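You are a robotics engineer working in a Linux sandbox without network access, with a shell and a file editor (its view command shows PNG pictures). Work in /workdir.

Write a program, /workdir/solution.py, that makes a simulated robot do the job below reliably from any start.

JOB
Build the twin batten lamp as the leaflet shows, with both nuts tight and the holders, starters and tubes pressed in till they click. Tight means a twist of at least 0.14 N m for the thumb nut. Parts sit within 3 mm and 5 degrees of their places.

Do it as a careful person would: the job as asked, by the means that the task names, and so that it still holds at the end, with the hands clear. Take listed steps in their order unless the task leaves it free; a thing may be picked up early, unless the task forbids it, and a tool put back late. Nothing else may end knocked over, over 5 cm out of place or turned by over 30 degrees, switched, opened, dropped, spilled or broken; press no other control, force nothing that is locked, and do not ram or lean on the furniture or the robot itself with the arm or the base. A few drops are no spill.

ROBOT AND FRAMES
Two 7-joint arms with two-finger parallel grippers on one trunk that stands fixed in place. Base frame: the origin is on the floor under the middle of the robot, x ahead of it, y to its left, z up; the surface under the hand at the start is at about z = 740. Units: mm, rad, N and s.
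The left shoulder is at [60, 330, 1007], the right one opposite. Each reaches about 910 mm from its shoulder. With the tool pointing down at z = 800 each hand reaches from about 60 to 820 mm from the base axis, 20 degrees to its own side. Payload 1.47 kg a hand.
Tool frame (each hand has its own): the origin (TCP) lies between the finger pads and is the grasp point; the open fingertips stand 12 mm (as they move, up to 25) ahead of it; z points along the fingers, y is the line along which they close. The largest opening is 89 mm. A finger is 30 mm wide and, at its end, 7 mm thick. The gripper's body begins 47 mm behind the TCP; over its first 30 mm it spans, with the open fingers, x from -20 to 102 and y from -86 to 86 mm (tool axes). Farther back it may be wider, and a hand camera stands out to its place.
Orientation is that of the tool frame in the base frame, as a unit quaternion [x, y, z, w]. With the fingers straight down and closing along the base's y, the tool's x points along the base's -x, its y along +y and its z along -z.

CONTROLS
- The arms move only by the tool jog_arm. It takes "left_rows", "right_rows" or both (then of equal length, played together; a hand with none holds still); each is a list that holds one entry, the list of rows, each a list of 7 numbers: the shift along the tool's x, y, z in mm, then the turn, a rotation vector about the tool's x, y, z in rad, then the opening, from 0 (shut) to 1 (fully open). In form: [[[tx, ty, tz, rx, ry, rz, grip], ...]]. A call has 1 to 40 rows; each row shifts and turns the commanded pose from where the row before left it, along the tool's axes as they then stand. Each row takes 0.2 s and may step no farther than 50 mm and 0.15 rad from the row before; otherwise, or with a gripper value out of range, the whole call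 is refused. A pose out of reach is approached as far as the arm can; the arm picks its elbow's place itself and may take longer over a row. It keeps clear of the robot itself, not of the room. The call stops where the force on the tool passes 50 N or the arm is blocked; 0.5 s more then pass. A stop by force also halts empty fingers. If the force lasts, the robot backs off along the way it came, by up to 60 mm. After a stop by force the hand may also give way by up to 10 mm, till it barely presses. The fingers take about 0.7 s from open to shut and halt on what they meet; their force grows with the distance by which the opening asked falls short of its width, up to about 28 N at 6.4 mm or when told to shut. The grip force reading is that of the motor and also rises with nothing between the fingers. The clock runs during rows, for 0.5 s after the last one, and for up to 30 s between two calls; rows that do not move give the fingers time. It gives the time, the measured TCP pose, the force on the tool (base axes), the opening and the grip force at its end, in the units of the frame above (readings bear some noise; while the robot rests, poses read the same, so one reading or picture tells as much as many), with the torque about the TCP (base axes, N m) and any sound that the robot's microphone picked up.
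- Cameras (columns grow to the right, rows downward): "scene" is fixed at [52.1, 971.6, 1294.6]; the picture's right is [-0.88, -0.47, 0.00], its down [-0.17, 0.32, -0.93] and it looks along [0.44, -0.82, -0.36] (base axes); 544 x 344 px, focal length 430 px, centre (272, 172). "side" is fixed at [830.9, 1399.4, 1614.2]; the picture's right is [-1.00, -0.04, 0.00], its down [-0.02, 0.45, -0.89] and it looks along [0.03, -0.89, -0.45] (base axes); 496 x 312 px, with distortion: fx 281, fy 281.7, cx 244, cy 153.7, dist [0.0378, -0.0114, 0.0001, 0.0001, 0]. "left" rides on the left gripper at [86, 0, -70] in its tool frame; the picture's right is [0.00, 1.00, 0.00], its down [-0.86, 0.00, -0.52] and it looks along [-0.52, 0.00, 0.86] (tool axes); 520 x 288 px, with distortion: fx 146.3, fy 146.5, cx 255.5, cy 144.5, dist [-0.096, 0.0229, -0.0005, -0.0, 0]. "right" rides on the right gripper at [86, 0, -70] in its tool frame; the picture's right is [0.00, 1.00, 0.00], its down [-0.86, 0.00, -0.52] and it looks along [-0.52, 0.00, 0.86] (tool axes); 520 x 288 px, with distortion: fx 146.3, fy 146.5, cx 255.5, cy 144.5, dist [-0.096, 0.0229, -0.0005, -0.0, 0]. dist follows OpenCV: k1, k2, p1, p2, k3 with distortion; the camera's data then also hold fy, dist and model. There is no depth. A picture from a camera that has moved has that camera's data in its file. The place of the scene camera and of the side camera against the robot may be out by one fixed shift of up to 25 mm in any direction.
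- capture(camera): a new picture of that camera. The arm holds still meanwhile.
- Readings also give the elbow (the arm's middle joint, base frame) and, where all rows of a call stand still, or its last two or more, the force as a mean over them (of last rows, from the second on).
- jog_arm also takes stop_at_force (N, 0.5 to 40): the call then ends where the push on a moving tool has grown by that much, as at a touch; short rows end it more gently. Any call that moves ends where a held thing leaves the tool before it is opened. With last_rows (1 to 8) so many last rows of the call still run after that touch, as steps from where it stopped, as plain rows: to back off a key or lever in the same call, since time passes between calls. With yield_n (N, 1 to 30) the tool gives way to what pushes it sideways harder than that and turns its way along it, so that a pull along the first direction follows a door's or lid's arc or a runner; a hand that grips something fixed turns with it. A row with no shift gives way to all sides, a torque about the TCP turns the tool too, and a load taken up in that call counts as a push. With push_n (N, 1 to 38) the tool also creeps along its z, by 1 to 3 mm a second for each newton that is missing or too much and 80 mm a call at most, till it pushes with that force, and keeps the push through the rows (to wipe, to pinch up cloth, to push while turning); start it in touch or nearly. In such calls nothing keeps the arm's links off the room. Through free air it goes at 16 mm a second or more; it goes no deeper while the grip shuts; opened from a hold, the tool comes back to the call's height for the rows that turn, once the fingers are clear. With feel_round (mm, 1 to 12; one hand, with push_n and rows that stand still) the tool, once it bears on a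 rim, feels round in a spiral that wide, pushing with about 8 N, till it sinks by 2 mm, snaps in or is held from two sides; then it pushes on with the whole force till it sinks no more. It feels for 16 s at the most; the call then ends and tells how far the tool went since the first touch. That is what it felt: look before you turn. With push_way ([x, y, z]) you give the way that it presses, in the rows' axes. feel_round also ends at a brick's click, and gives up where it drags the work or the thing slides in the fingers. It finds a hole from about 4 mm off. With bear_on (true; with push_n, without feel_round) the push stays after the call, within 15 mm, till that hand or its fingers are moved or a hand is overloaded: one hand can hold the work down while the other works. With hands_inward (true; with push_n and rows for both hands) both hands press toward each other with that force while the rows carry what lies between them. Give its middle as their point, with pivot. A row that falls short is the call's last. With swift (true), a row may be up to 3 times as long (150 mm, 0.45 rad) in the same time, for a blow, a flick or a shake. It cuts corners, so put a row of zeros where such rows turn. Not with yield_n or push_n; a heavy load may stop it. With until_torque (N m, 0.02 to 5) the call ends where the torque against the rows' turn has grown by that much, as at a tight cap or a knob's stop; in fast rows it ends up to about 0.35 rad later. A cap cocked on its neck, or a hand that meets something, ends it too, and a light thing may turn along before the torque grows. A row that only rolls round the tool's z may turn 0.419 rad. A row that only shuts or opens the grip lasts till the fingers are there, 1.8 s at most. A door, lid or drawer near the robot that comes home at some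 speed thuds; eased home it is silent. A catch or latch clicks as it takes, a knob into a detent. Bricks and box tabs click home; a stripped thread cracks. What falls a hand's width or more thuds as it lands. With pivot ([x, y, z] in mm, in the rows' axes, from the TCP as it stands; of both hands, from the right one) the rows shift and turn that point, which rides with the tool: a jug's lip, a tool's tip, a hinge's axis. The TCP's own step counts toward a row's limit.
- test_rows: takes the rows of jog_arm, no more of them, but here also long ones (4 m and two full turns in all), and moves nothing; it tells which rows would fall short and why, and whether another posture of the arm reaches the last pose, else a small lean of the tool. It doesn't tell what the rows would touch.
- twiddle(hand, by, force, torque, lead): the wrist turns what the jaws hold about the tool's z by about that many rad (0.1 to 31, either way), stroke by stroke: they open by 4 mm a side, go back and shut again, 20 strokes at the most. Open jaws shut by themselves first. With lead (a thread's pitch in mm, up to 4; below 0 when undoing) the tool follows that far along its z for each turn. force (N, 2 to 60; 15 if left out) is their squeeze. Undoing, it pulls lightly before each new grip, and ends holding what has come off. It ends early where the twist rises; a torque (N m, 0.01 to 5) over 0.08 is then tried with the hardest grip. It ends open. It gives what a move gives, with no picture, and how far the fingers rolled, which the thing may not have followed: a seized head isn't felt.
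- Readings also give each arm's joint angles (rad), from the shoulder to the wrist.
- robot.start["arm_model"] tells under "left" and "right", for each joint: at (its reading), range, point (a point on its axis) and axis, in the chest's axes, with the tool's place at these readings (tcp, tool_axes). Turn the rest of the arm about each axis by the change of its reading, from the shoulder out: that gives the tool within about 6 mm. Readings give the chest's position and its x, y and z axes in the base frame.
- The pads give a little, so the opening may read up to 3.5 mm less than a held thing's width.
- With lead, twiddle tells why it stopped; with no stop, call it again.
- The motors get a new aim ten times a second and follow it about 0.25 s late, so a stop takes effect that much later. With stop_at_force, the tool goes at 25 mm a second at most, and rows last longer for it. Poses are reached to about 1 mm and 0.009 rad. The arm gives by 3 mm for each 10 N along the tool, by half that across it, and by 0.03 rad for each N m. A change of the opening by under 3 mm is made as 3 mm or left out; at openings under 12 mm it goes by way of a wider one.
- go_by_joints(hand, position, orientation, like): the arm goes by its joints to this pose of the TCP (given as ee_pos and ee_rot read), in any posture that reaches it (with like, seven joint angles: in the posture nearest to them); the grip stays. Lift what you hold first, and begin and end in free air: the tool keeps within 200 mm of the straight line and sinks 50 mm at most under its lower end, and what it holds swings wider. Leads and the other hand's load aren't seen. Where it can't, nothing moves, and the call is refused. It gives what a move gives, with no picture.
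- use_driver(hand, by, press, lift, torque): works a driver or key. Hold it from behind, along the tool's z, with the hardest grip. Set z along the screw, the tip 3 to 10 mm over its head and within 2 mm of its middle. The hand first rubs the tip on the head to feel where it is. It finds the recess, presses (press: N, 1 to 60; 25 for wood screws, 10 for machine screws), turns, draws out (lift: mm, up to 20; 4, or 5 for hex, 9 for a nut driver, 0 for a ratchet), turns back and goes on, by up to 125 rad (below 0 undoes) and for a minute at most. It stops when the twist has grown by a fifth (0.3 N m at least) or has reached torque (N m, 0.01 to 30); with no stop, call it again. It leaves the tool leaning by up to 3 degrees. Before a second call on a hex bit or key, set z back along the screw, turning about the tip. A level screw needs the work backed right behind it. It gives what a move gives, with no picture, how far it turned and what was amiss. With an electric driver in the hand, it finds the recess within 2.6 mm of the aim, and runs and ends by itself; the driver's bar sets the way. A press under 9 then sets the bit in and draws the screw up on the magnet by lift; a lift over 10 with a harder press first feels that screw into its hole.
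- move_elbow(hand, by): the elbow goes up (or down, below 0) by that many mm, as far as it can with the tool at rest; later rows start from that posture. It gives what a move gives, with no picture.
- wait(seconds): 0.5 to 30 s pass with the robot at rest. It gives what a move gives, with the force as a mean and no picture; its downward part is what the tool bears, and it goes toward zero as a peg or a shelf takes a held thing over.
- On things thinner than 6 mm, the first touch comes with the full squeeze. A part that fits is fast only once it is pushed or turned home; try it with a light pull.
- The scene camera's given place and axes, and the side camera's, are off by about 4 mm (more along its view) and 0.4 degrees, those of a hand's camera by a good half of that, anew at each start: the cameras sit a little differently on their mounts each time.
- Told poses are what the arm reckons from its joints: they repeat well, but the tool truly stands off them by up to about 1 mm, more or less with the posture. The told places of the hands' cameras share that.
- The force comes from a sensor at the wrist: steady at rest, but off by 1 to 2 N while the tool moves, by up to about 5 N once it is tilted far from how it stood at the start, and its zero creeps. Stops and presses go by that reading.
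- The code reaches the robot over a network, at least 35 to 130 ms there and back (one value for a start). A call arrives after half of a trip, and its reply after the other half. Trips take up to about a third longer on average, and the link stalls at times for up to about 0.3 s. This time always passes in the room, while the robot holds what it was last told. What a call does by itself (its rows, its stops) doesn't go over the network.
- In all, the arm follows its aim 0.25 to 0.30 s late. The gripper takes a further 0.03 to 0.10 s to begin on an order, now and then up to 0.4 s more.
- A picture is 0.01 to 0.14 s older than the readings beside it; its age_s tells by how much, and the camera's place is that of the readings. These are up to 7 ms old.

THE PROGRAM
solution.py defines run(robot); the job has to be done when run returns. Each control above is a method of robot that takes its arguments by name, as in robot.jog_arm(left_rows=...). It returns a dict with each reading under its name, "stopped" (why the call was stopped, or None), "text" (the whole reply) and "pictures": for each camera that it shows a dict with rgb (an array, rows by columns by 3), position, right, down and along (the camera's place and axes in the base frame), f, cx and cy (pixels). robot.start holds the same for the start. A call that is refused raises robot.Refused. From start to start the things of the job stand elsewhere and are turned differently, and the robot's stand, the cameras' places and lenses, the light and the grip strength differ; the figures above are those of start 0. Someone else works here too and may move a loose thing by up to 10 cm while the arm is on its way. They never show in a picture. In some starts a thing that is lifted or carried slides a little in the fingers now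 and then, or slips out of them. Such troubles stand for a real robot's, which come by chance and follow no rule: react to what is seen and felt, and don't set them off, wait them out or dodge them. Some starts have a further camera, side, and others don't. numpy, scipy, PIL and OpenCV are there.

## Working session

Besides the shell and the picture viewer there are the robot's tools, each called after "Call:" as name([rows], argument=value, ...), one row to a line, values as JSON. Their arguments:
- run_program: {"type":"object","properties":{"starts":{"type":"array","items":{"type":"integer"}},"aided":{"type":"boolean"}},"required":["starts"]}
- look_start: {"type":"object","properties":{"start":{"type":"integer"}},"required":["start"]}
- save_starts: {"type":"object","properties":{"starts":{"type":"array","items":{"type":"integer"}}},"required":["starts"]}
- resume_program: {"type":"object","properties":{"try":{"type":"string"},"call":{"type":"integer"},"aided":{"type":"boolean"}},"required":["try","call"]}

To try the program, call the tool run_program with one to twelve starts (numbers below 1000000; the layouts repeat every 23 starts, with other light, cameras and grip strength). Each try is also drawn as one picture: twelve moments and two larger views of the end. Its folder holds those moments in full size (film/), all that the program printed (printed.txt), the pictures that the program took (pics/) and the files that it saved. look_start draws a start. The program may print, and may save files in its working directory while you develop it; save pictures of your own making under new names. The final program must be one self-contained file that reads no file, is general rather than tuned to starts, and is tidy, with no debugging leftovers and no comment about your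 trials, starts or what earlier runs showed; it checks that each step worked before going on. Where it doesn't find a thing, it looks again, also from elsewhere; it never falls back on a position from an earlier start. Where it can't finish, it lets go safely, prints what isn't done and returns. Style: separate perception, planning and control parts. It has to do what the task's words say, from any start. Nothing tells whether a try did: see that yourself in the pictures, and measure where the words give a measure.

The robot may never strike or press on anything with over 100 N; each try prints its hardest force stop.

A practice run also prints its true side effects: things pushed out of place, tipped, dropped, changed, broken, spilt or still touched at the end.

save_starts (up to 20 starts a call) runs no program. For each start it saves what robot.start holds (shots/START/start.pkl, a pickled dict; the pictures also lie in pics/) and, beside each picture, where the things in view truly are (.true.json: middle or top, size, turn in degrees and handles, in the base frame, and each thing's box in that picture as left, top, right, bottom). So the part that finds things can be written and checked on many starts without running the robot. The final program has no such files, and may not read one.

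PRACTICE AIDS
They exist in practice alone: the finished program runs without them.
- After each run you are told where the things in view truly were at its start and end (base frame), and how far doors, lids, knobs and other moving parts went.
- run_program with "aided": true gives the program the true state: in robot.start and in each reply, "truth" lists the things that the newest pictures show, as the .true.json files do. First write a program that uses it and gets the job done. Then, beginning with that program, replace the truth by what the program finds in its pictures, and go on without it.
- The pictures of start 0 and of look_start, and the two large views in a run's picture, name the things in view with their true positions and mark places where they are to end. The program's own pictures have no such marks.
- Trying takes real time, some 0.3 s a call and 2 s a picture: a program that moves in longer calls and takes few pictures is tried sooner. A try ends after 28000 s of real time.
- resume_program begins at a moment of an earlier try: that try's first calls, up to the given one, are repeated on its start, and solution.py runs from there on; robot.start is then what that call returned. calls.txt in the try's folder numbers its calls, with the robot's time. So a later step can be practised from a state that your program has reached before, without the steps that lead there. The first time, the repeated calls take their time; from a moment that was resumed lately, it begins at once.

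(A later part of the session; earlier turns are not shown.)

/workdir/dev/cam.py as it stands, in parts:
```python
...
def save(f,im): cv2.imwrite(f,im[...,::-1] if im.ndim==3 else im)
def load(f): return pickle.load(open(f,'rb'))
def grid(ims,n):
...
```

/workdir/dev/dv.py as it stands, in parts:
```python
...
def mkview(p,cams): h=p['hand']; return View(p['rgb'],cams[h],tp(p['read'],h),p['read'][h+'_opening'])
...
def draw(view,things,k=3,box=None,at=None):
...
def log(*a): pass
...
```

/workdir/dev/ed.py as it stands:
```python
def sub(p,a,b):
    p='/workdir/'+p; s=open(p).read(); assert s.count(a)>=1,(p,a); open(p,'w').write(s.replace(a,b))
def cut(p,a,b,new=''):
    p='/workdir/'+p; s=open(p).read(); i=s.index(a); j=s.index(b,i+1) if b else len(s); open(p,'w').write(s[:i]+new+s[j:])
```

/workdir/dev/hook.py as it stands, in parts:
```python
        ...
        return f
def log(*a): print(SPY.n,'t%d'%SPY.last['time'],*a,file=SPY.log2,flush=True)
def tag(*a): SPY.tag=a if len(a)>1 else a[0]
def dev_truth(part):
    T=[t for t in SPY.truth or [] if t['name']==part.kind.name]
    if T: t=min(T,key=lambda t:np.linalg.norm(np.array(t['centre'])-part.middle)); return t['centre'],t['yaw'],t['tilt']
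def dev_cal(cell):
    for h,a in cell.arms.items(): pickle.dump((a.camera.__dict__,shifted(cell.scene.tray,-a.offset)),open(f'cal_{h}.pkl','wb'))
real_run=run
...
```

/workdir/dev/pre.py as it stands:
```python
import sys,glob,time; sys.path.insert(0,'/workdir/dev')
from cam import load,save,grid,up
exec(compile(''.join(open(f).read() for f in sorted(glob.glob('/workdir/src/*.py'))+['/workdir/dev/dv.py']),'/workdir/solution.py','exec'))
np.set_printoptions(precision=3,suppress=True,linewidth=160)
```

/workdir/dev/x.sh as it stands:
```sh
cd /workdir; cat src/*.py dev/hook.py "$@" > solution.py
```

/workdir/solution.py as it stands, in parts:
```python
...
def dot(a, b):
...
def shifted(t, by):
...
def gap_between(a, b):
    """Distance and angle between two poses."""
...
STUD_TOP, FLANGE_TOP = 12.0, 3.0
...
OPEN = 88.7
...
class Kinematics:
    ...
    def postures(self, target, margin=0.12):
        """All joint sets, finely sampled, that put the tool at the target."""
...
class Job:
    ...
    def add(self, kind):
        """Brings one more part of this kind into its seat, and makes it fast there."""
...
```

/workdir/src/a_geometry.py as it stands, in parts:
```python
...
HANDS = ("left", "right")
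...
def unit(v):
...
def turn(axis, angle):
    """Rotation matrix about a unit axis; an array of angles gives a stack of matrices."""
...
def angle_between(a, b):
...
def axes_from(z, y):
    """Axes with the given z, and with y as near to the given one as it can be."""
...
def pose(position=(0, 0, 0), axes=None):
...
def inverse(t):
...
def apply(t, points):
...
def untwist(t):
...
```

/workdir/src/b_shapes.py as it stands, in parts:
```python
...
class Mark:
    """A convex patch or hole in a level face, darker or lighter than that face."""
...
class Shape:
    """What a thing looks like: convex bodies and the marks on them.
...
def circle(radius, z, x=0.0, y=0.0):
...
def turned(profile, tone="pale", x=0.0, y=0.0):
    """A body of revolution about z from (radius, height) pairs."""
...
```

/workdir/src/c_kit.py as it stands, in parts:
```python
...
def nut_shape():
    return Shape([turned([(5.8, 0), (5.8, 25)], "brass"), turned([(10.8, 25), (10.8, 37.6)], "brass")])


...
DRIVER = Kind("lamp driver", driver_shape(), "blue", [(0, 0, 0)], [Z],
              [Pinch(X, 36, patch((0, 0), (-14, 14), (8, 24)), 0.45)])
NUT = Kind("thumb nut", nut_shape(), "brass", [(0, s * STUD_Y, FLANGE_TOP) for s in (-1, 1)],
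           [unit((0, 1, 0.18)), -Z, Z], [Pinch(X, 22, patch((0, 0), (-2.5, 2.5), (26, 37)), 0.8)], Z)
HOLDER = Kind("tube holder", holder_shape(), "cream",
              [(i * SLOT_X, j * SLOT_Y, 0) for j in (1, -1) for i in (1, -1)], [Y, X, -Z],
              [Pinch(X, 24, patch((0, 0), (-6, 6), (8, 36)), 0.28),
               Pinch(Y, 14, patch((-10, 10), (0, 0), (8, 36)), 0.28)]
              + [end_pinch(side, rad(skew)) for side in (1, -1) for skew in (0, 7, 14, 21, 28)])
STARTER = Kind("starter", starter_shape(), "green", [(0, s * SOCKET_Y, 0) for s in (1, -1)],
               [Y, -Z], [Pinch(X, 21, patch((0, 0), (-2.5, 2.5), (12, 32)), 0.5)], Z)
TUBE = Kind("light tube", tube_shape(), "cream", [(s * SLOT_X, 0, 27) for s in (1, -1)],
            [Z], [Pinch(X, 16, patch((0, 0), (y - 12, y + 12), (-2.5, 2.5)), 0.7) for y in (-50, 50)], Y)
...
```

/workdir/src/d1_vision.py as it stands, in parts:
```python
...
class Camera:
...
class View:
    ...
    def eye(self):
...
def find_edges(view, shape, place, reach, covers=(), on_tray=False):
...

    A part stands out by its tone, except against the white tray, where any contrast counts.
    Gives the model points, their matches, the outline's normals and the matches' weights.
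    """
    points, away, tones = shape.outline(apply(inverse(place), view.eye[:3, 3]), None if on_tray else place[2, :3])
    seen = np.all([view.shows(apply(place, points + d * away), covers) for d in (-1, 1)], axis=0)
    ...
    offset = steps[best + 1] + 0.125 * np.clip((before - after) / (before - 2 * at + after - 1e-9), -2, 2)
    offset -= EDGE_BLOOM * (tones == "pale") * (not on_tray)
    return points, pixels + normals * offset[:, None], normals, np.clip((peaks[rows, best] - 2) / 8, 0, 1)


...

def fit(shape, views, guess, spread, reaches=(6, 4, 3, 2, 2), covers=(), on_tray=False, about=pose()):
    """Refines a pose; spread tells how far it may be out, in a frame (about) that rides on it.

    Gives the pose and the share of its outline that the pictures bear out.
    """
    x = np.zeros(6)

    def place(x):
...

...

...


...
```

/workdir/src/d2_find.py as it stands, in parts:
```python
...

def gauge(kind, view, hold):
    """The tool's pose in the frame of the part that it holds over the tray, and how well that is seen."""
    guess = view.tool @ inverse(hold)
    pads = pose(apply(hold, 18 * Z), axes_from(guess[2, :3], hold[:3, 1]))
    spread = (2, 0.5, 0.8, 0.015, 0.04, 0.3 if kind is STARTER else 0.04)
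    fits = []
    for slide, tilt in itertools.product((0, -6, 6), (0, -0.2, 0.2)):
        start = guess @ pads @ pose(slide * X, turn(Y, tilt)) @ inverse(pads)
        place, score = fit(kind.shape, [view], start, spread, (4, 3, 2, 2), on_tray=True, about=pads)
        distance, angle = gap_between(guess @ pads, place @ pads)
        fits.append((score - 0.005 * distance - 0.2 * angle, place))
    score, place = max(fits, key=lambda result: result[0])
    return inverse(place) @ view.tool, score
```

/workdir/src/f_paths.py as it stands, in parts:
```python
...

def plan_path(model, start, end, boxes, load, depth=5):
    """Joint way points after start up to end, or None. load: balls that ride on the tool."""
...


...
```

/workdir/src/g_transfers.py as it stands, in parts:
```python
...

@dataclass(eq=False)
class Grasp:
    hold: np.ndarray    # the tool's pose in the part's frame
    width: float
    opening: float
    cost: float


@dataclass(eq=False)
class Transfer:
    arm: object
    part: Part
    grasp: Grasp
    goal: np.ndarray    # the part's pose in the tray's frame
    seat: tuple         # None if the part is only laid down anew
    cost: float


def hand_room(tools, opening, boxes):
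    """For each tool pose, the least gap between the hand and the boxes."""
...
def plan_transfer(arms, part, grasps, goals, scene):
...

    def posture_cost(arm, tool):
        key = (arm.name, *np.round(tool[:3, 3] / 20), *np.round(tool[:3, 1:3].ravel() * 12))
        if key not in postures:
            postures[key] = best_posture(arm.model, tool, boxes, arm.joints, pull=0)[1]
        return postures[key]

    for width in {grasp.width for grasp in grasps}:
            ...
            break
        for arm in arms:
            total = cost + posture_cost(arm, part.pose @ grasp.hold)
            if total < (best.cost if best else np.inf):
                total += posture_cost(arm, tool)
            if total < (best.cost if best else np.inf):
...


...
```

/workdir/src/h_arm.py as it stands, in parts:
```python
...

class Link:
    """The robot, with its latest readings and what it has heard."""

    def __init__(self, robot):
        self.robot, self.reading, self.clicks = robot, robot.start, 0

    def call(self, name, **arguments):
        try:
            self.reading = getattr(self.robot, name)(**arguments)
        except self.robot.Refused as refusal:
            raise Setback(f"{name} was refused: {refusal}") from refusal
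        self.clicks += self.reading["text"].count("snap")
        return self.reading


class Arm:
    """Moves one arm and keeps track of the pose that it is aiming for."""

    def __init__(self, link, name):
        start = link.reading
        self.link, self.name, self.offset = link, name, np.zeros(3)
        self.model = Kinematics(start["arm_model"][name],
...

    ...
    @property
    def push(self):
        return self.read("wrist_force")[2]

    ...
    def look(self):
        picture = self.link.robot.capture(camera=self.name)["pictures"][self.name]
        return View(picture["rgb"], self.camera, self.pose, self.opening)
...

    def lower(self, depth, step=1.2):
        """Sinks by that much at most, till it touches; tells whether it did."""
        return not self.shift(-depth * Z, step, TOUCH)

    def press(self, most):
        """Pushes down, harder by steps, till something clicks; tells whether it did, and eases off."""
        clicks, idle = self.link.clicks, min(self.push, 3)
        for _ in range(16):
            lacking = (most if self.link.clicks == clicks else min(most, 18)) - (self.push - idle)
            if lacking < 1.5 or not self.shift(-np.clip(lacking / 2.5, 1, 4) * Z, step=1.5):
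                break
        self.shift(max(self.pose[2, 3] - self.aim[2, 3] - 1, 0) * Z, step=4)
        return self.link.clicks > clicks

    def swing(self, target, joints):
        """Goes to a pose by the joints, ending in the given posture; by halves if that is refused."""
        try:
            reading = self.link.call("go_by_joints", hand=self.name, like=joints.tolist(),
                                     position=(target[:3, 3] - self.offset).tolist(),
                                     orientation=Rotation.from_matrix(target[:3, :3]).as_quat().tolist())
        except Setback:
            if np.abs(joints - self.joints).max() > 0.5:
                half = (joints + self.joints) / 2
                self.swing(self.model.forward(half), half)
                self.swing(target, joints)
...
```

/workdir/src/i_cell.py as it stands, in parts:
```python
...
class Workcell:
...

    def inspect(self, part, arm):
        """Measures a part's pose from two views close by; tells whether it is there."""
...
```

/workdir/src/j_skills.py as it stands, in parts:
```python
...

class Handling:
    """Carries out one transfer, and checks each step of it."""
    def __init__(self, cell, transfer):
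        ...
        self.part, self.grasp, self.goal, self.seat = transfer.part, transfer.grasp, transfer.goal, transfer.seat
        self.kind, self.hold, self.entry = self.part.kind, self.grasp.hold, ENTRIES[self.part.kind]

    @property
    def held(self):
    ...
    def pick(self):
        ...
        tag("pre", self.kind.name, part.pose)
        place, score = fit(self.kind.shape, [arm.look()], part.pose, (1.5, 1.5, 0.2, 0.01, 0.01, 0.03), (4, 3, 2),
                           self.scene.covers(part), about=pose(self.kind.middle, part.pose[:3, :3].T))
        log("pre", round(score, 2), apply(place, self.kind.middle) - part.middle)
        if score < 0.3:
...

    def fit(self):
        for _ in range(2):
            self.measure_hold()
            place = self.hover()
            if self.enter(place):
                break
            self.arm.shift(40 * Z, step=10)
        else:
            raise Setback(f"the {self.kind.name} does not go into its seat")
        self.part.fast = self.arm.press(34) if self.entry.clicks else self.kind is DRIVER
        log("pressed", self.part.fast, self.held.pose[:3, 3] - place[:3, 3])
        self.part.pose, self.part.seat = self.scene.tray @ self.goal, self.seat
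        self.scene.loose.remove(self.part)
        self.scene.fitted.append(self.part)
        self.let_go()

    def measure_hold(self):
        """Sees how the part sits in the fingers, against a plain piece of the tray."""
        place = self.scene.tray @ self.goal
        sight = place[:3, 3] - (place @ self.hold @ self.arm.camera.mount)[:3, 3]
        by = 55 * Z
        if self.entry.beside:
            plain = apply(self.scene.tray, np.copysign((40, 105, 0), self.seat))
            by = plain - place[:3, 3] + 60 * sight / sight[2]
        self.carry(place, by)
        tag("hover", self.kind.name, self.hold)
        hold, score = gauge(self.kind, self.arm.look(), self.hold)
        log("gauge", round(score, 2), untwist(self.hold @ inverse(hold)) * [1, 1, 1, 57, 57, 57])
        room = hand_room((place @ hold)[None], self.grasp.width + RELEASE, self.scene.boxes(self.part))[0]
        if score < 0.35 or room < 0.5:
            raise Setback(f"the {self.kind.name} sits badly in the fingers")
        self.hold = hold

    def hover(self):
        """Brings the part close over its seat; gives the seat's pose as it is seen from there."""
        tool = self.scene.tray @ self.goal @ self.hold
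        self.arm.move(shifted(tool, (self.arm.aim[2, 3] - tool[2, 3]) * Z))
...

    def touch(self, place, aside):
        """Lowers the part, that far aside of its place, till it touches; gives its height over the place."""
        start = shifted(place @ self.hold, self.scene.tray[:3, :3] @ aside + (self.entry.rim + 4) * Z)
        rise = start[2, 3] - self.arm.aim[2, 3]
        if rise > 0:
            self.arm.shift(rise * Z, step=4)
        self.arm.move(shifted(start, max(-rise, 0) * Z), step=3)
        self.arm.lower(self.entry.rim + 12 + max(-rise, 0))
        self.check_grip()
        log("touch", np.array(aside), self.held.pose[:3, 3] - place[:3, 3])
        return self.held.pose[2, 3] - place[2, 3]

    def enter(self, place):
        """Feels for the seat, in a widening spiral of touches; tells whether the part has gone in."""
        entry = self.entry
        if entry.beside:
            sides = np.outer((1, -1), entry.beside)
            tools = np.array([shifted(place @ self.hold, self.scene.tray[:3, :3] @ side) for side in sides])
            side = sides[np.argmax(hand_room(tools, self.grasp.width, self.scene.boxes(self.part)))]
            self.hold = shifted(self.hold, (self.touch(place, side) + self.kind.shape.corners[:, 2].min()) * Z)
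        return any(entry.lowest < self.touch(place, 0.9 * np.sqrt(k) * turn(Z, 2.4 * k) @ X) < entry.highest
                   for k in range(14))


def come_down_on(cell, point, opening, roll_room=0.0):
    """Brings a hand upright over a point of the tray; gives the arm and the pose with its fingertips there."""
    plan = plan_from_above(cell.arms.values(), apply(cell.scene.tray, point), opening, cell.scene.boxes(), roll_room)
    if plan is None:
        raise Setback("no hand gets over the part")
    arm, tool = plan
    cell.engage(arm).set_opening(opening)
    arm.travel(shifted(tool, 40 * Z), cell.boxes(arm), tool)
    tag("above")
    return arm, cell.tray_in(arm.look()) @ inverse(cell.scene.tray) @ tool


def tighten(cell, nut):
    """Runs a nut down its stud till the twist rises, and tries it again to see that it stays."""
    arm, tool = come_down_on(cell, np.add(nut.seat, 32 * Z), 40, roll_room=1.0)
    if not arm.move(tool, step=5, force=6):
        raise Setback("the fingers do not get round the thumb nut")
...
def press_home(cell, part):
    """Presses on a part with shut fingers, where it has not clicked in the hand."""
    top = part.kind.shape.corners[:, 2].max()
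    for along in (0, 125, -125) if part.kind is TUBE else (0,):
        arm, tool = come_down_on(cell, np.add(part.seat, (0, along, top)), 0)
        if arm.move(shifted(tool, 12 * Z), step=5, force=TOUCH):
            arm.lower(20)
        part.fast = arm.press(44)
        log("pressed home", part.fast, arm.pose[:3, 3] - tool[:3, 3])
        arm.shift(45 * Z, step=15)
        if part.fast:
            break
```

View /tmp/a.png

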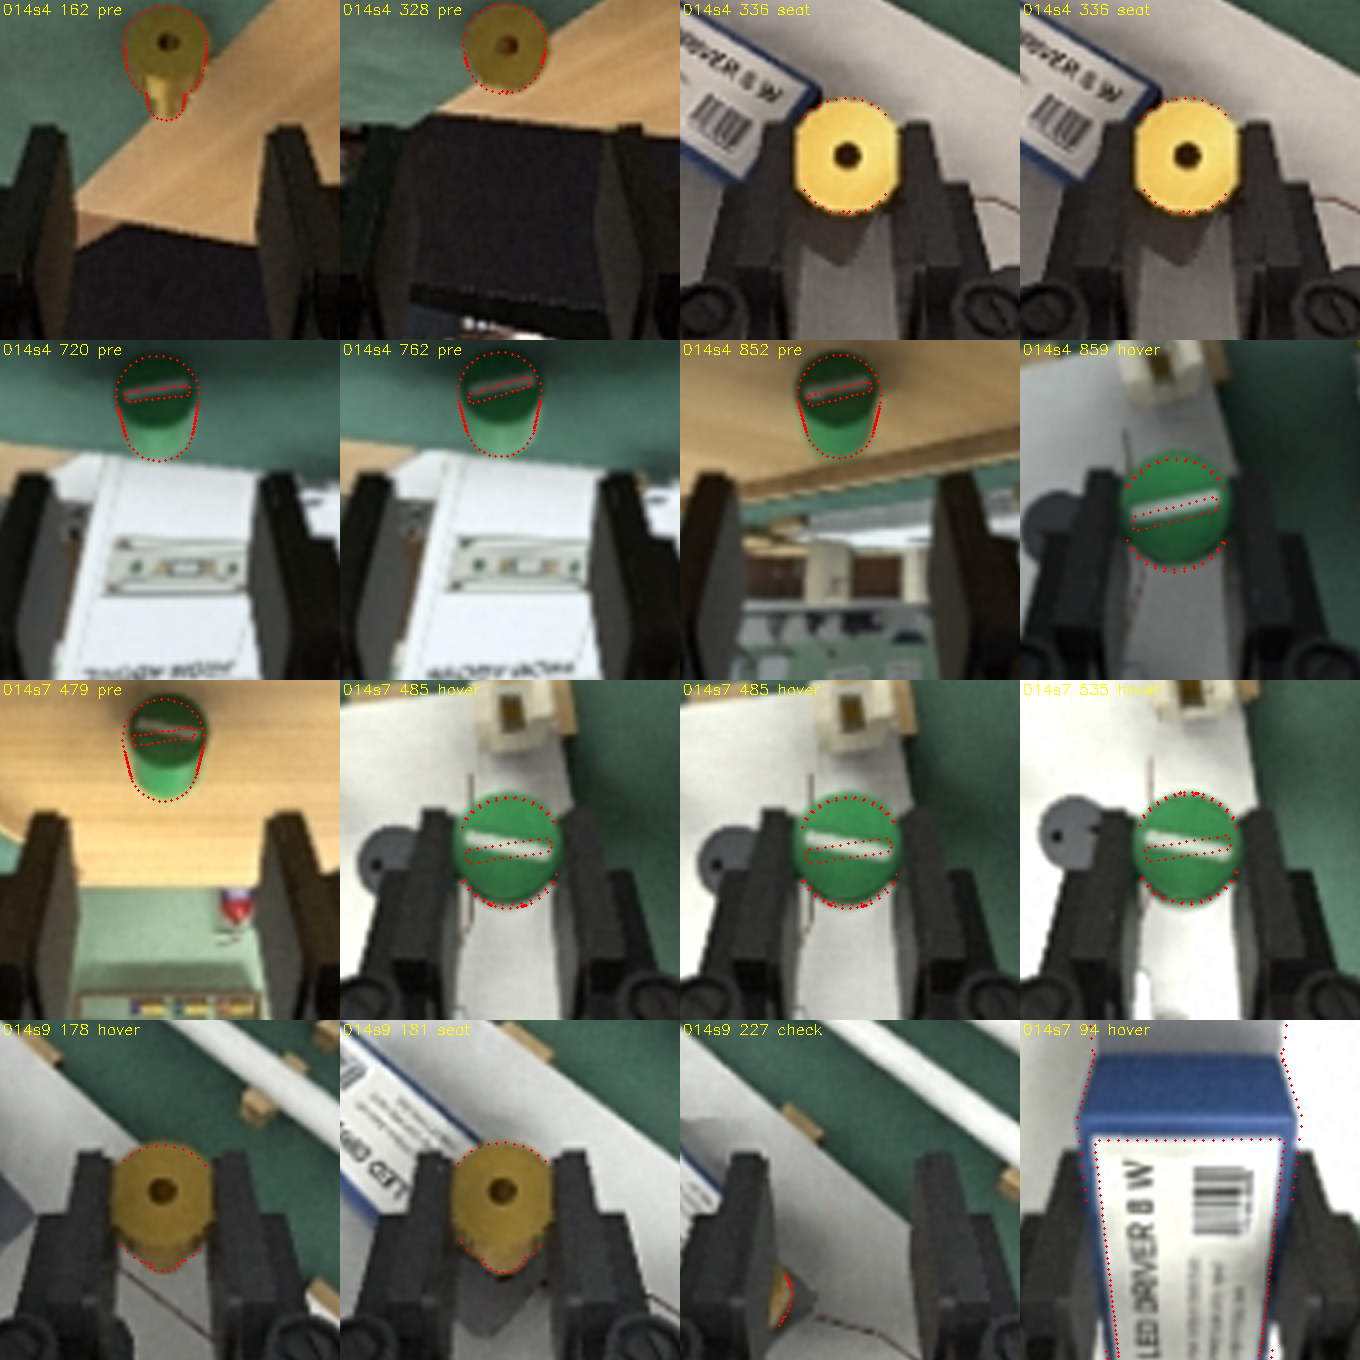

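```bash
cd /workdir && python - <<'EOF'
exec(open('dev/ed.py').read())
sub('src/c_kit.py','''    return Shape([turned([(5.8, 0), (5.8, 25)], "brass"), turned([(10.8, 25), (10.8, 37.6)], "brass")])''',
'''    bore = Mark(circle(2.7, 38), tone="brass")
    return Shape([turned([(5.8, 0), (5.8, 26)], "brass"), turned([(10.8, 26), (10.8, 38)], "brass")], [bore])''')
sub('src/d1_vision.py','''covers=(), on_tray=False, about=pose()):
    """Refines a pose; spread tells how far it may be out, in a frame (about) that rides on it.

    Gives the pose and the share of its outline that the pictures bear out.
    """
    x = np.zeros(6)
''','''covers=(), on_tray=False, about=pose(), start=(0,) * 6):
    """Refines a pose; spread tells how far it may be out, in a frame (about) that rides on it.

    Gives the pose and the share of its outline that the pictures bear out.
    """
    x = np.array(start, float)
''')
cut('src/d2_find.py','def gauge(',None,'''def gauge(kind, view, hold):
    """The tool's pose in the frame of the part that it holds over the tray, and how well that is seen."""
    guess = view.tool @ inverse(hold)
    pads = pose(apply(hold, 18 * Z), axes_from(guess[2, :3], hold[:3, 1]))
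    spread = (2, 0.5, 0.6, 0.012, 0.02, 1.0 if kind is STARTER else 0.04)
    spins = np.arange(-6, 6) * np.pi / 12 if kind is STARTER else [0]
    fits = []
    for (slide, tilt), spin in itertools.product(((0, 0), (-5, 0), (5, 0), (0, -0.2), (0, 0.2)), spins):
        spinner = pose(axes=turn(Z, spin))
        place, score = fit(kind.shape, [view], guess @ spinner, spread, (3, 3, 2, 2), on_tray=True,
                           about=inverse(spinner) @ pads, start=(slide, 0, 0, 0, tilt, 0))
        fits.append((score - 0.012 * np.linalg.norm((place - guess)[:3, 3]), place))
    score, place = max(fits, key=lambda result: result[0])
    return inverse(place) @ view.tool, score
''')
EOF
cat > dev/t_g.py <<'EOF'
exec(open('/workdir/dev/pre.py').read()); import re
num=lambda s:[float(x) for x in re.findall(r'-?\d+\.?\d*',s)]
K={k.name:k for k in (DRIVER,NUT,HOLDER,STARTER,TUBE)}; np.set_printoptions(precision=1); R={}; ims=[]
for d in sorted(glob.glob('/workdir/runs/'+sys.argv[1]+'_*')):
  cams={}
  for h in HANDS:
    c,T=load(f'{d}/cal_{h}.pkl'); cams[h]=Camera.__new__(Camera); cams[h].__dict__.update(c)
  for l in open(d+'/log.txt'):
    w=l.split()
    if len(w)<4: continue
    r=l.split(None,3)[3]
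    if w[2]=='gauge': g=int(w[0]); s=None; ref=None
    if w[2]=='tray' and s is None: s=int(w[0])
    if w[2]=='touch' and ref is None: ref=num(r)[5]
    if w[2]=='pressed' and w[3]!='home':
        pg,ps=load(f'{d}/cap_{g:04d}.pkl'),load(f'{d}/cap_{s:04d}.pkl'); k=K[pg['tag'][1]]
        if not any(a in k.name for a in sys.argv[2].split(',')): continue
        vg,vs=mkview(pg,cams),mkview(ps,cams); e=np.array(num(r)); used=(vs.tool@inverse(ps['tag'][2]))[:3,3]
        f=unit(vs.tool[:3,2]*[1,1,0]); B=np.array([f,np.cross(Z,f)]) if k not in (TUBE,DRIVER) else np.eye(3)[:2]; ztrue=used[2]-(ref+k.shape.corners[:,2].min()) if k not in (TUBE,DRIVER) else used[2]-e[2]
        if sys.argv[1]>'014' and k not in (TUBE,DRIVER): ray=used-vs.eye[:3,3]; used=used+ray*(ztrue-used[2])/ray[2]
        h,sc=gauge(k,vg,pg['tag'][2]); o=[]
        for hh in (pg['tag'][2],h):
            p=(vs.tool@inverse(hh))[:3,3]; ray=p-vs.eye[:3,3]; dz=ztrue-p[2]
            if hh is h: p=p+ray*dz/ray[2]
            o+=[*(B@(e+p-used)),dz]
        R.setdefault(k.name,[]).append(o)
        if len(sys.argv)>3: print(d[-3:],g,k.name[-5:],'%.2f'%sc,'view %d'%np.degrees(angle_between(ray,-Z)),np.array(o),untwist(pg['tag'][2]@inverse(h))[3:]*57)
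        ims.append(draw(vg,[(k.shape,vg.tool@inverse(h),1)],k=6,box=150,at=(257,174)))
for k,v in R.items(): print(k,len(v),np.median(v,0),np.std(v,0))
save('/tmp/a.png',grid(ims[:18],6))
EOF
OMP_NUM_THREADS=1 python dev/t_g.py 014 nut,star v;  cp /tmp/a.png /tmp/b.png; OMP_NUM_THREADS=1 python dev/t_g.py 014 hold,tube,driv
```

```text
rt0 117 b nut 0.94 view 15 [-0.8 -1.  -1.3 -0.1 -0.8 -1.3] [-0.1  0.1  0.1]
rt0 176 b nut 0.87 view 17 [-0.6 -0.6 -1.9 -0.6 -0.5 -1.9] [0.5 0.  0.2]
rt0 409 arter 0.78 view 8 [-1.1 -0.2 -1.7  0.8 -0.2 -1.8] [ 0.8  0.2 -1.3]
rt0 626 arter 0.78 view 6 [ 2.2 -0.3  1.5  1.8 -0.1  1.2] [ 1.2 -0.3 -0.9]
rt4 124 b nut 0.84 view 22 [ 0.1 -0.7 -1.4 -0.2 -1.  -1.5] [ 0.7 -0.1 -0.2]
rt4 526 b nut 0.92 view 15 [-0.1 -0.6 -1.3  0.2 -0.9 -1.3] [-0.2 -0.1 -0.8]
rt4 859 arter 0.73 view 3 [ 1.5 -0.2 -1.2  1.6 -0.2 -1.5] [ 1.9 -0.4 -2. ]
rt4 949 arter 0.85 view 6 [ 0.1  0.8 -3.5  0.8  0.6 -3.6] [ 1.8 -0.3  1.2]
rt7 118 b nut 0.83 view 21 [ 0.  -0.6 -1.3  0.  -0.4 -1.4] [ 0.7 -0.   0.1]
rt7 157 b nut 0.88 view 25 [-1.3  0.2 -0.8 -0.  -0.3 -0.9] [-0.8  0.3 -0.5]
rt7 430 arter 0.78 view 6 [ 0.9  0.3  0.2  0.9  0.3 -0.1] [-0.7 -0.4  1.5]
rt7 637 arter 0.85 view 6 [ 0.3 -0.3 -0.1  0.7 -0.1 -0.2] [1.1 0.2 0.7]
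rt9 119 b nut 0.91 view 21 [-1.8 -0.3 -1.6 -1.3 -0.4 -1.6] [ 0.4 -0.  -0. ]
rt9 178 b nut 0.91 view 17 [-0.4 -0.2 -1.1 -0.1 -0.3 -1.2] [ 0.8 -0.  -0.1]
rt9 434 arter 0.79 view 11 [ 1.5 -0.6 -0.6  1.8 -0.6 -0.7] [-1.1 -0.4 -4.2]
rt9 532 arter 0.84 view 25 [ 0.1 -0.2 -1.1  0.6 -0.1 -1.2] [-0.1 -0.7 -0.1]
thumb nut 8 [-0.5 -0.6 -1.3 -0.1 -0.4 -1.4] [0.6 0.3 0.3 0.5 0.3 0.3]
starter 8 [ 0.6 -0.2 -0.9  0.8 -0.1 -1. ] [1.  0.4 1.4 0.5 0.3 1.3]
lamp driver 4 [ 0.3 -0.2 -0.7  0.3  1.1 -0.7] [0.2 0.7 1.1 0.3 0.8 0.8]
tube holder 16 [ 0.4 -0.  -0.4  0.7 -0.1 -0.4] [0.6 0.6 1.4 0.6 0.5 1.4]
light tube 7 [ 0.6 -1.6 -0.4  0.4 -1.5 -0.3] [0.2 1.3 1.6 0.4 1.1 1.3]
```

View /tmp/b.png

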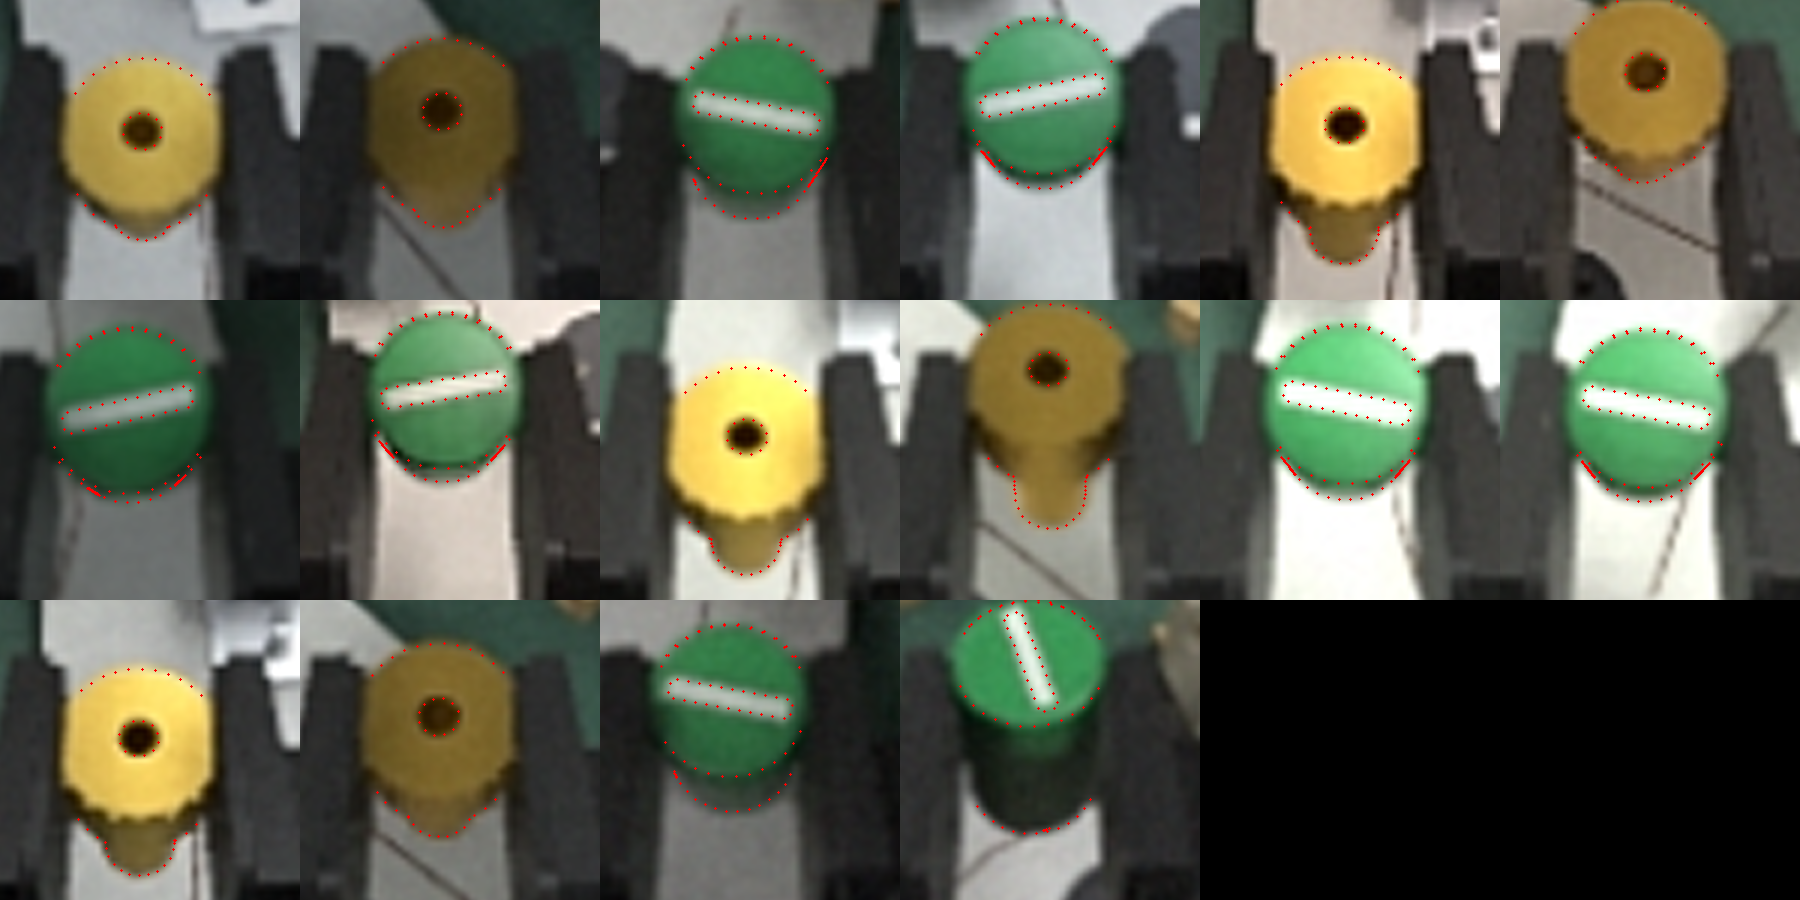

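```bash
cd /workdir && python - <<'EOF'
exec(open('dev/ed.py').read())
import re,glob
for f in glob.glob('src/*.py'):
    s=open(f).read(); open(f,'w').write(s.replace('on_tray=','any_contrast=').replace('if on_tray else','if any_contrast else').replace('not on_tray','not any_contrast'))
sub('src/d1_vision.py',"A part stands out by its tone, except against the white tray, where any contrast counts.","A part stands out by its tone; against a ground of its own colour, any contrast has to do.")
# link and arm
cut('src/h_arm.py','class Link','class Arm','''class Link:
    """The robot, with its latest readings and a count of the catches that it has heard take."""

    def __init__(self, robot):
        self.robot, self.reading, self.clicks = robot, robot.start, 0

    def call(self, name, **arguments):
        try:
            reply = getattr(self.robot, name)(**arguments)
        except self.robot.Refused as refusal:
            raise Setback(f"{name} was refused: {refusal}") from refusal
        self.clicks += reply["text"].count("snap") - reply["text"].count("pop")
        if name != "capture":
            self.reading = reply
        return reply


''')
sub('src/h_arm.py','self.link.robot.capture(camera=self.name)','self.link.call("capture", camera=self.name)')
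sub('src/h_arm.py','''    def push(self):
        return self.read("wrist_force")[2]''','''    def force(self):
        return self.read("wrist_force") - self.tare''')
sub('src/h_arm.py',"self.link, self.name, self.offset = link, name, np.zeros(3)","self.link, self.name, self.offset, self.tare = link, name, np.zeros(3), np.zeros(3)")
cut('src/h_arm.py','    def lower(','    def swing(','''    def lower(self, depth, step=1.2):
        """Sinks from free air by that much at most, till it touches; tells whether it did."""
        self.tare = self.read("wrist_force")
        return not self.shift(-depth * Z, step, TOUCH)

    def press(self, most, clicks):
        """Pushes down, harder by steps, up to that force or count of clicks, and eases off again.

        The arm bends as it pushes, so each step also takes out the tilt and the sideways force.
        """
        axes, upright = self.aim[:3, :3], self.pose[:3, :3]
        worst = np.zeros(3)
        for _ in range(20):
            lacking = most - self.force[2]
            worst = np.maximum(worst, (self.force[2], np.linalg.norm(self.force[:2]), 1000 * gap_between(pose(axes=upright), self.pose)[1]))
            if lacking < 1.5 or self.link.clicks >= clicks:
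                break
            step = 0.22 * self.force * (1, 1, 0) - np.clip(lacking / 2.2, 1, 3) * Z
            if not self.move(pose(self.aim[:3, 3] + step, upright @ self.pose[:3, :3].T @ self.aim[:3, :3]), 1.5):
                break
        log("force", worst)
        self.move(pose(self.pose[:3, 3], axes), step=4)

''')
# planning
sub('src/g_transfers.py','''    def posture_cost(arm, tool):
        key = (arm.name, *np.round(tool[:3, 3] / 20), *np.round(tool[:3, 1:3].ravel() * 12))
        if key not in postures:
            postures[key] = best_posture(arm.model, tool, boxes, arm.joints, pull=0)[1]
        return postures[key]
''','''    def posture_cost(arm, tool, back):
        key = (arm.name, *np.round(tool[:3, 3] / 10), *np.round(tool[:3, 1:3].ravel() * 15))
        if key not in postures:
            postures[key] = best_posture(arm.model, tool, boxes, arm.joints, pull=0)[1]
            if np.isfinite(postures[key]) and not reaches(arm, shifted(tool, back), boxes):
                postures[key] = np.inf
        return postures[key]
''')
sub('src/g_transfers.py','posture_cost(arm, part.pose @ grasp.hold)','posture_cost(arm, taken, -APPROACH * taken[:3, 2])')
sub('src/g_transfers.py','total += posture_cost(arm, tool)','total += posture_cost(arm, tool, APPROACH * Z)')
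sub('src/g_transfers.py','''            break
        for arm in arms:''','''            break
        taken = part.pose @ grasp.hold
        for arm in arms:''')
sub('src/f_paths.py','''def plan_path(''','''def reaches(arm, target, boxes):
    return best_posture(arm.model, target, boxes, arm.joints)[0] is not None


def plan_path(''')
open('src/g_transfers.py','a').write('''

def plan_probe(misses, play):
    """Where a seat most likely is, given the spots at which a part with that much play has missed it."""
    spots = np.array(list(itertools.product(np.arange(-4, 4.1, 0.2), np.arange(-4, 4.1, 0.2), [0])))
    odds = (1 + dot(spots, spots) / 2) ** -2
    for miss in misses:
        odds *= 1 - 0.9 * np.exp(-(np.linalg.norm(spots - miss, axis=1) / (1.6 * play)) ** 4)
    return spots[np.argmax(odds)]
''')
# cell
cut('src/i_cell.py','    def inspect(',None,'''    def close_views(self, arm, part):
        """Two views of a part's place from close by; none if the arm does not get there."""
        self.engage(arm)
        height = 190 if part.kind in (TUBE, DRIVER) else 150 if part.seat else 140
        above = plan_look(arm, part.middle, height, self.boxes(arm), np.arange(-3, 3) * np.pi / 3)
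        if above is None:
            return []
        arm.travel(above @ pose(-25 * Y), self.boxes(arm))
        if arm.grip < OPEN:
            arm.set_opening(OPEN)
        first = arm.look()
        arm.move(above @ pose(25 * Y))
        return [first, arm.look()]

    def inspect(self, part, arm):
        """Measures a loose part's pose; tells whether it is there."""
        views = self.close_views(arm, part)
        place, score = locate(part.kind, views, self.scene, part.middle, without=part) if views else (None, 0)
        log(f"{part.kind.name} near {np.round(part.middle)} seen with score {score:.2f}")
        if score > 0.55:
            part.pose = place
        return score > 0.55

    def check(self, part):
        """Looks whether a part stands in its seat; if it does not, it counts as lost."""
        arm = min(self.arms.values(), key=lambda arm: np.linalg.norm(arm.pose[:3, 3] - part.middle))
        tag("check", part.kind.name, part.pose)
        views = self.close_views(arm, part)
        covers = [other.cover for other in self.scene.fitted if other is not part]
        place, score = fit(part.kind.shape, views, part.pose, (1.5, 1.5, 3, 0.02, 0.02, 0.02), (4, 3, 2, 2), covers, True)
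        log("check", round(score, 2), place[:3, 3] - part.pose[:3, 3], dev_truth(part))
''')
# skills
p='src/j_skills.py'
cut(p,'@dataclass\nclass Entry','class Handling','''@dataclass
class Entry:
    """How a part goes into its seat; heights are those over its seated pose."""
    rim: float              # where it bears if it misses
    lowest: float           # between these it has gone in
    highest: float
    play: float             # how far aside it may be for that
    beside: tuple = None    # the way to a level face next to the seat, on which its height can be felt
    clicks: bool = True


ENTRIES = {DRIVER: Entry(STUD_TOP, -6, 4, 0.7, clicks=False),
           NUT: Entry(STUD_TOP - FLANGE_TOP, 2, 6.5, 0.5, (12.5, 0, 0), clicks=False),
           HOLDER: Entry(9, -2, 7.9, 1.0, (0, 13, 0)),
           STARTER: Entry(8, -2, 4.5, 0.7, (0, 7, 0)),
           TUBE: Entry(17, -6, 9, 1.2)}


''')
cut(p,'''        place, score = fit(self.kind.shape, [arm.look()]''','''        log("pre"''','''        place, score = glimpse(part, arm.look(), self.scene)
''')
open('src/d2_find.py','a').write('''

def glimpse(part, view, scene):
    """A loose part's pose as the hand sees it on coming at it, and how well the view bears that out."""
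    level = pose(part.kind.middle, part.pose[:3, :3].T)
    for any_contrast in (False, True):
        place, score = fit(part.kind.shape, [view], part.pose, (1.5, 1.5, 0.2, 0.01, 0.01, 0.03), (4, 3, 2),
                           scene.covers(part), any_contrast, level)
        if score > 0.45:
            break
    return place, score
''')
cut(p,'    def fit(self):','    def hover(','''    def fit(self):
        link, part = self.cell.link, self.part
        for _ in range(2):
            self.measure_hold()
            place = self.hover()
            if self.enter(place):
                break
            self.arm.shift(40 * Z, step=10)
        else:
            raise Setback(f"the {self.kind.name} does not go into its seat")
        self.arm.press(34 if self.entry.clicks else 8 if self.kind is DRIVER else 0, self.home)
        log("pressed", link.clicks >= self.home, self.held.pose[:3, 3] - place[:3, 3])
        part.pose, part.seat = self.scene.tray @ self.goal, self.seat
        self.scene.loose.remove(part)
        self.scene.fitted.append(part)
        self.let_go()
        part.fast = link.clicks >= self.home or self.kind is DRIVER

    def measure_hold(self):
        """Sees how the part sits in the fingers, if it can against a plain piece of the tray."""
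        place, boxes = self.scene.tray @ self.goal, self.scene.boxes(self.part)
        sight = place[:3, 3] - (place @ self.hold @ self.arm.camera.mount)[:3, 3]
        plain = apply(self.scene.tray, np.copysign((40, 105, 0), self.seat) * [(1, 1, 1), (-1, 1, 1)])
        ways = plain - place[:3, 3] + 60 * sight / sight[2] if self.entry.beside else []
        ways = [way for way in ways if reaches(self.arm, shifted(place @ self.hold, way), boxes)]
        self.carry(place, ways[0] if ways else APPROACH * Z)
        tag("hover", self.kind.name, self.hold)
        hold, score = gauge(self.kind, self.arm.look(), self.hold)
        log("gauge", round(score, 2), untwist(self.hold @ inverse(hold)) * [1, 1, 1, 57, 57, 57], dev_truth(self.held))
        room = hand_room((place @ hold)[None], self.grasp.width + RELEASE, boxes)[0]
        if score < 0.35 or room < 0 or not reaches(self.arm, place @ hold, boxes):
            log("room", room)
            raise Setback(f"the {self.kind.name} sits badly in the fingers")
        self.hold = hold

''')
sub(p,'''ENTRIES[self.part.kind]
''','''ENTRIES[self.part.kind]
        self.home = cell.link.clicks + 1
''')
cut(p,'    def touch(','def come_down_on','''    def touch(self, place, aside):
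        """Lowers the part, that far aside of its place, till it touches; gives its offset from the place."""
        start = shifted(place @ self.hold, aside + (self.entry.rim + 4) * Z)
        rise = start[2, 3] - self.arm.aim[2, 3]
        if rise > 0:
            self.arm.shift(rise * Z, step=4)
        self.arm.move(shifted(start, max(-rise, 0) * Z), step=3)
        self.arm.lower(self.entry.rim + 12 + max(-rise, 0))
        self.check_grip()
        log("touch", np.array(aside), self.held.pose[:3, 3] - place[:3, 3])
        return self.held.pose[:3, 3] - place[:3, 3]

    def feel_level(self, place):
        """Touches down beside the seat, which tells how far along the line of sight the part is held."""
        sides = np.outer((1, -1), self.scene.tray[:3, :3] @ self.entry.beside)
        tools = np.array([shifted(place @ self.hold, side) for side in sides])
        side = sides[np.argmax(hand_room(tools, self.grasp.width, self.scene.boxes(self.part)))]
        too_high = self.touch(place, side)[2] + self.kind.shape.corners[:, 2].min()
        eye = (self.hold @ self.arm.camera.mount)[:3, 3]
        self.hold = shifted(self.hold, too_high * eye / eye[2])

    def enter(self, place):
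        """Feels for the seat by light touches; tells whether the part has gone in."""
        entry, misses, drift = self.entry, [], np.zeros(3)
        if entry.beside:
            self.feel_level(place)
        for _ in range(16):
            aim = plan_probe(misses, entry.play) - drift
            offset = self.touch(place, aim)
            if entry.highest < offset[2] < entry.rim - 0.45:    # it bears on the chamfer
                self.arm.press(11, self.home)
                log("coax", self.held.pose[:3, 3] - place[:3, 3])
            if entry.lowest < self.held.pose[2, 3] - place[2, 3] < entry.highest:
                return True
            misses.append(offset * (1, 1, 0))
            drift += 0.6 * (misses[-1] - aim - drift)
        return False


''')
sub(p,'''    top = part.kind.shape.corners[:, 2].max()
    for along in (0, 125, -125) if part.kind is TUBE else (0,):
        arm, tool = come_down_on(cell, np.add(part.seat, (0, along, top)), 0)
        if arm.move(shifted(tool, 12 * Z), step=5, force=TOUCH):
            arm.lower(20)
        part.fast = arm.press(44)
        log("pressed home", part.fast, arm.pose[:3, 3] - tool[:3, 3])
        arm.shift(45 * Z, step=15)
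        if part.fast:
            break
''','''    top, home = part.kind.shape.corners[:, 2].max(), cell.link.clicks + 1
    for along in (110, -110) if part.kind is TUBE else (0, 0):
        arm, tool = come_down_on(cell, np.add(part.seat, (0, along, top)), 0)
        arm.move(shifted(tool, 14 * Z), step=5, force=TOUCH)
        arm.lower(20)
        arm.press(43, home)
        proud = arm.pose[2, 3] - tool[2, 3]
        log("pressed home", cell.link.clicks >= home, arm.pose[:3, 3] - tool[:3, 3])
        arm.shift(45 * Z, step=15)
        if cell.link.clicks >= home:
            break
    part.fast = cell.link.clicks >= home or proud < 0.8
''')
sub('dev/hook.py',"def log(*a): print(SPY.n,'t%d'%SPY.last['time'],*a,file=SPY.log2,flush=True)",'''def log(*a):
    print(SPY.n,'t%d'%SPY.last['time'],*a,file=SPY.log2,flush=True)
    if a[0]=='SETBACK':
        tb=a[1].__traceback__; c=tb.tb_frame.f_locals['self'].cell; sc=c.scene
        while tb.tb_next: tb=tb.tb_next
        L={k:v for k,v in tb.tb_frame.f_locals.items() if isinstance(v,np.ndarray)}; P=lambda l:[(p.kind.name,p.pose,p.seat) for p in l]
        if sc: pickle.dump(dict(L=L,tray=sc.tray,board=sc.board,loose=P(sc.loose),fitted=P(sc.fitted),failed=sc.failed,read={k:v for k,v in SPY.last.items() if k!='pictures'}),open(f'set_{SPY.n}.pkl','wb'))''')
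EOF
sh dev/x.sh && python -c "import solution" && python -m pyflakes solution.py 2>&1 | head
```

```text
python3.13: No module named pyflakes
```

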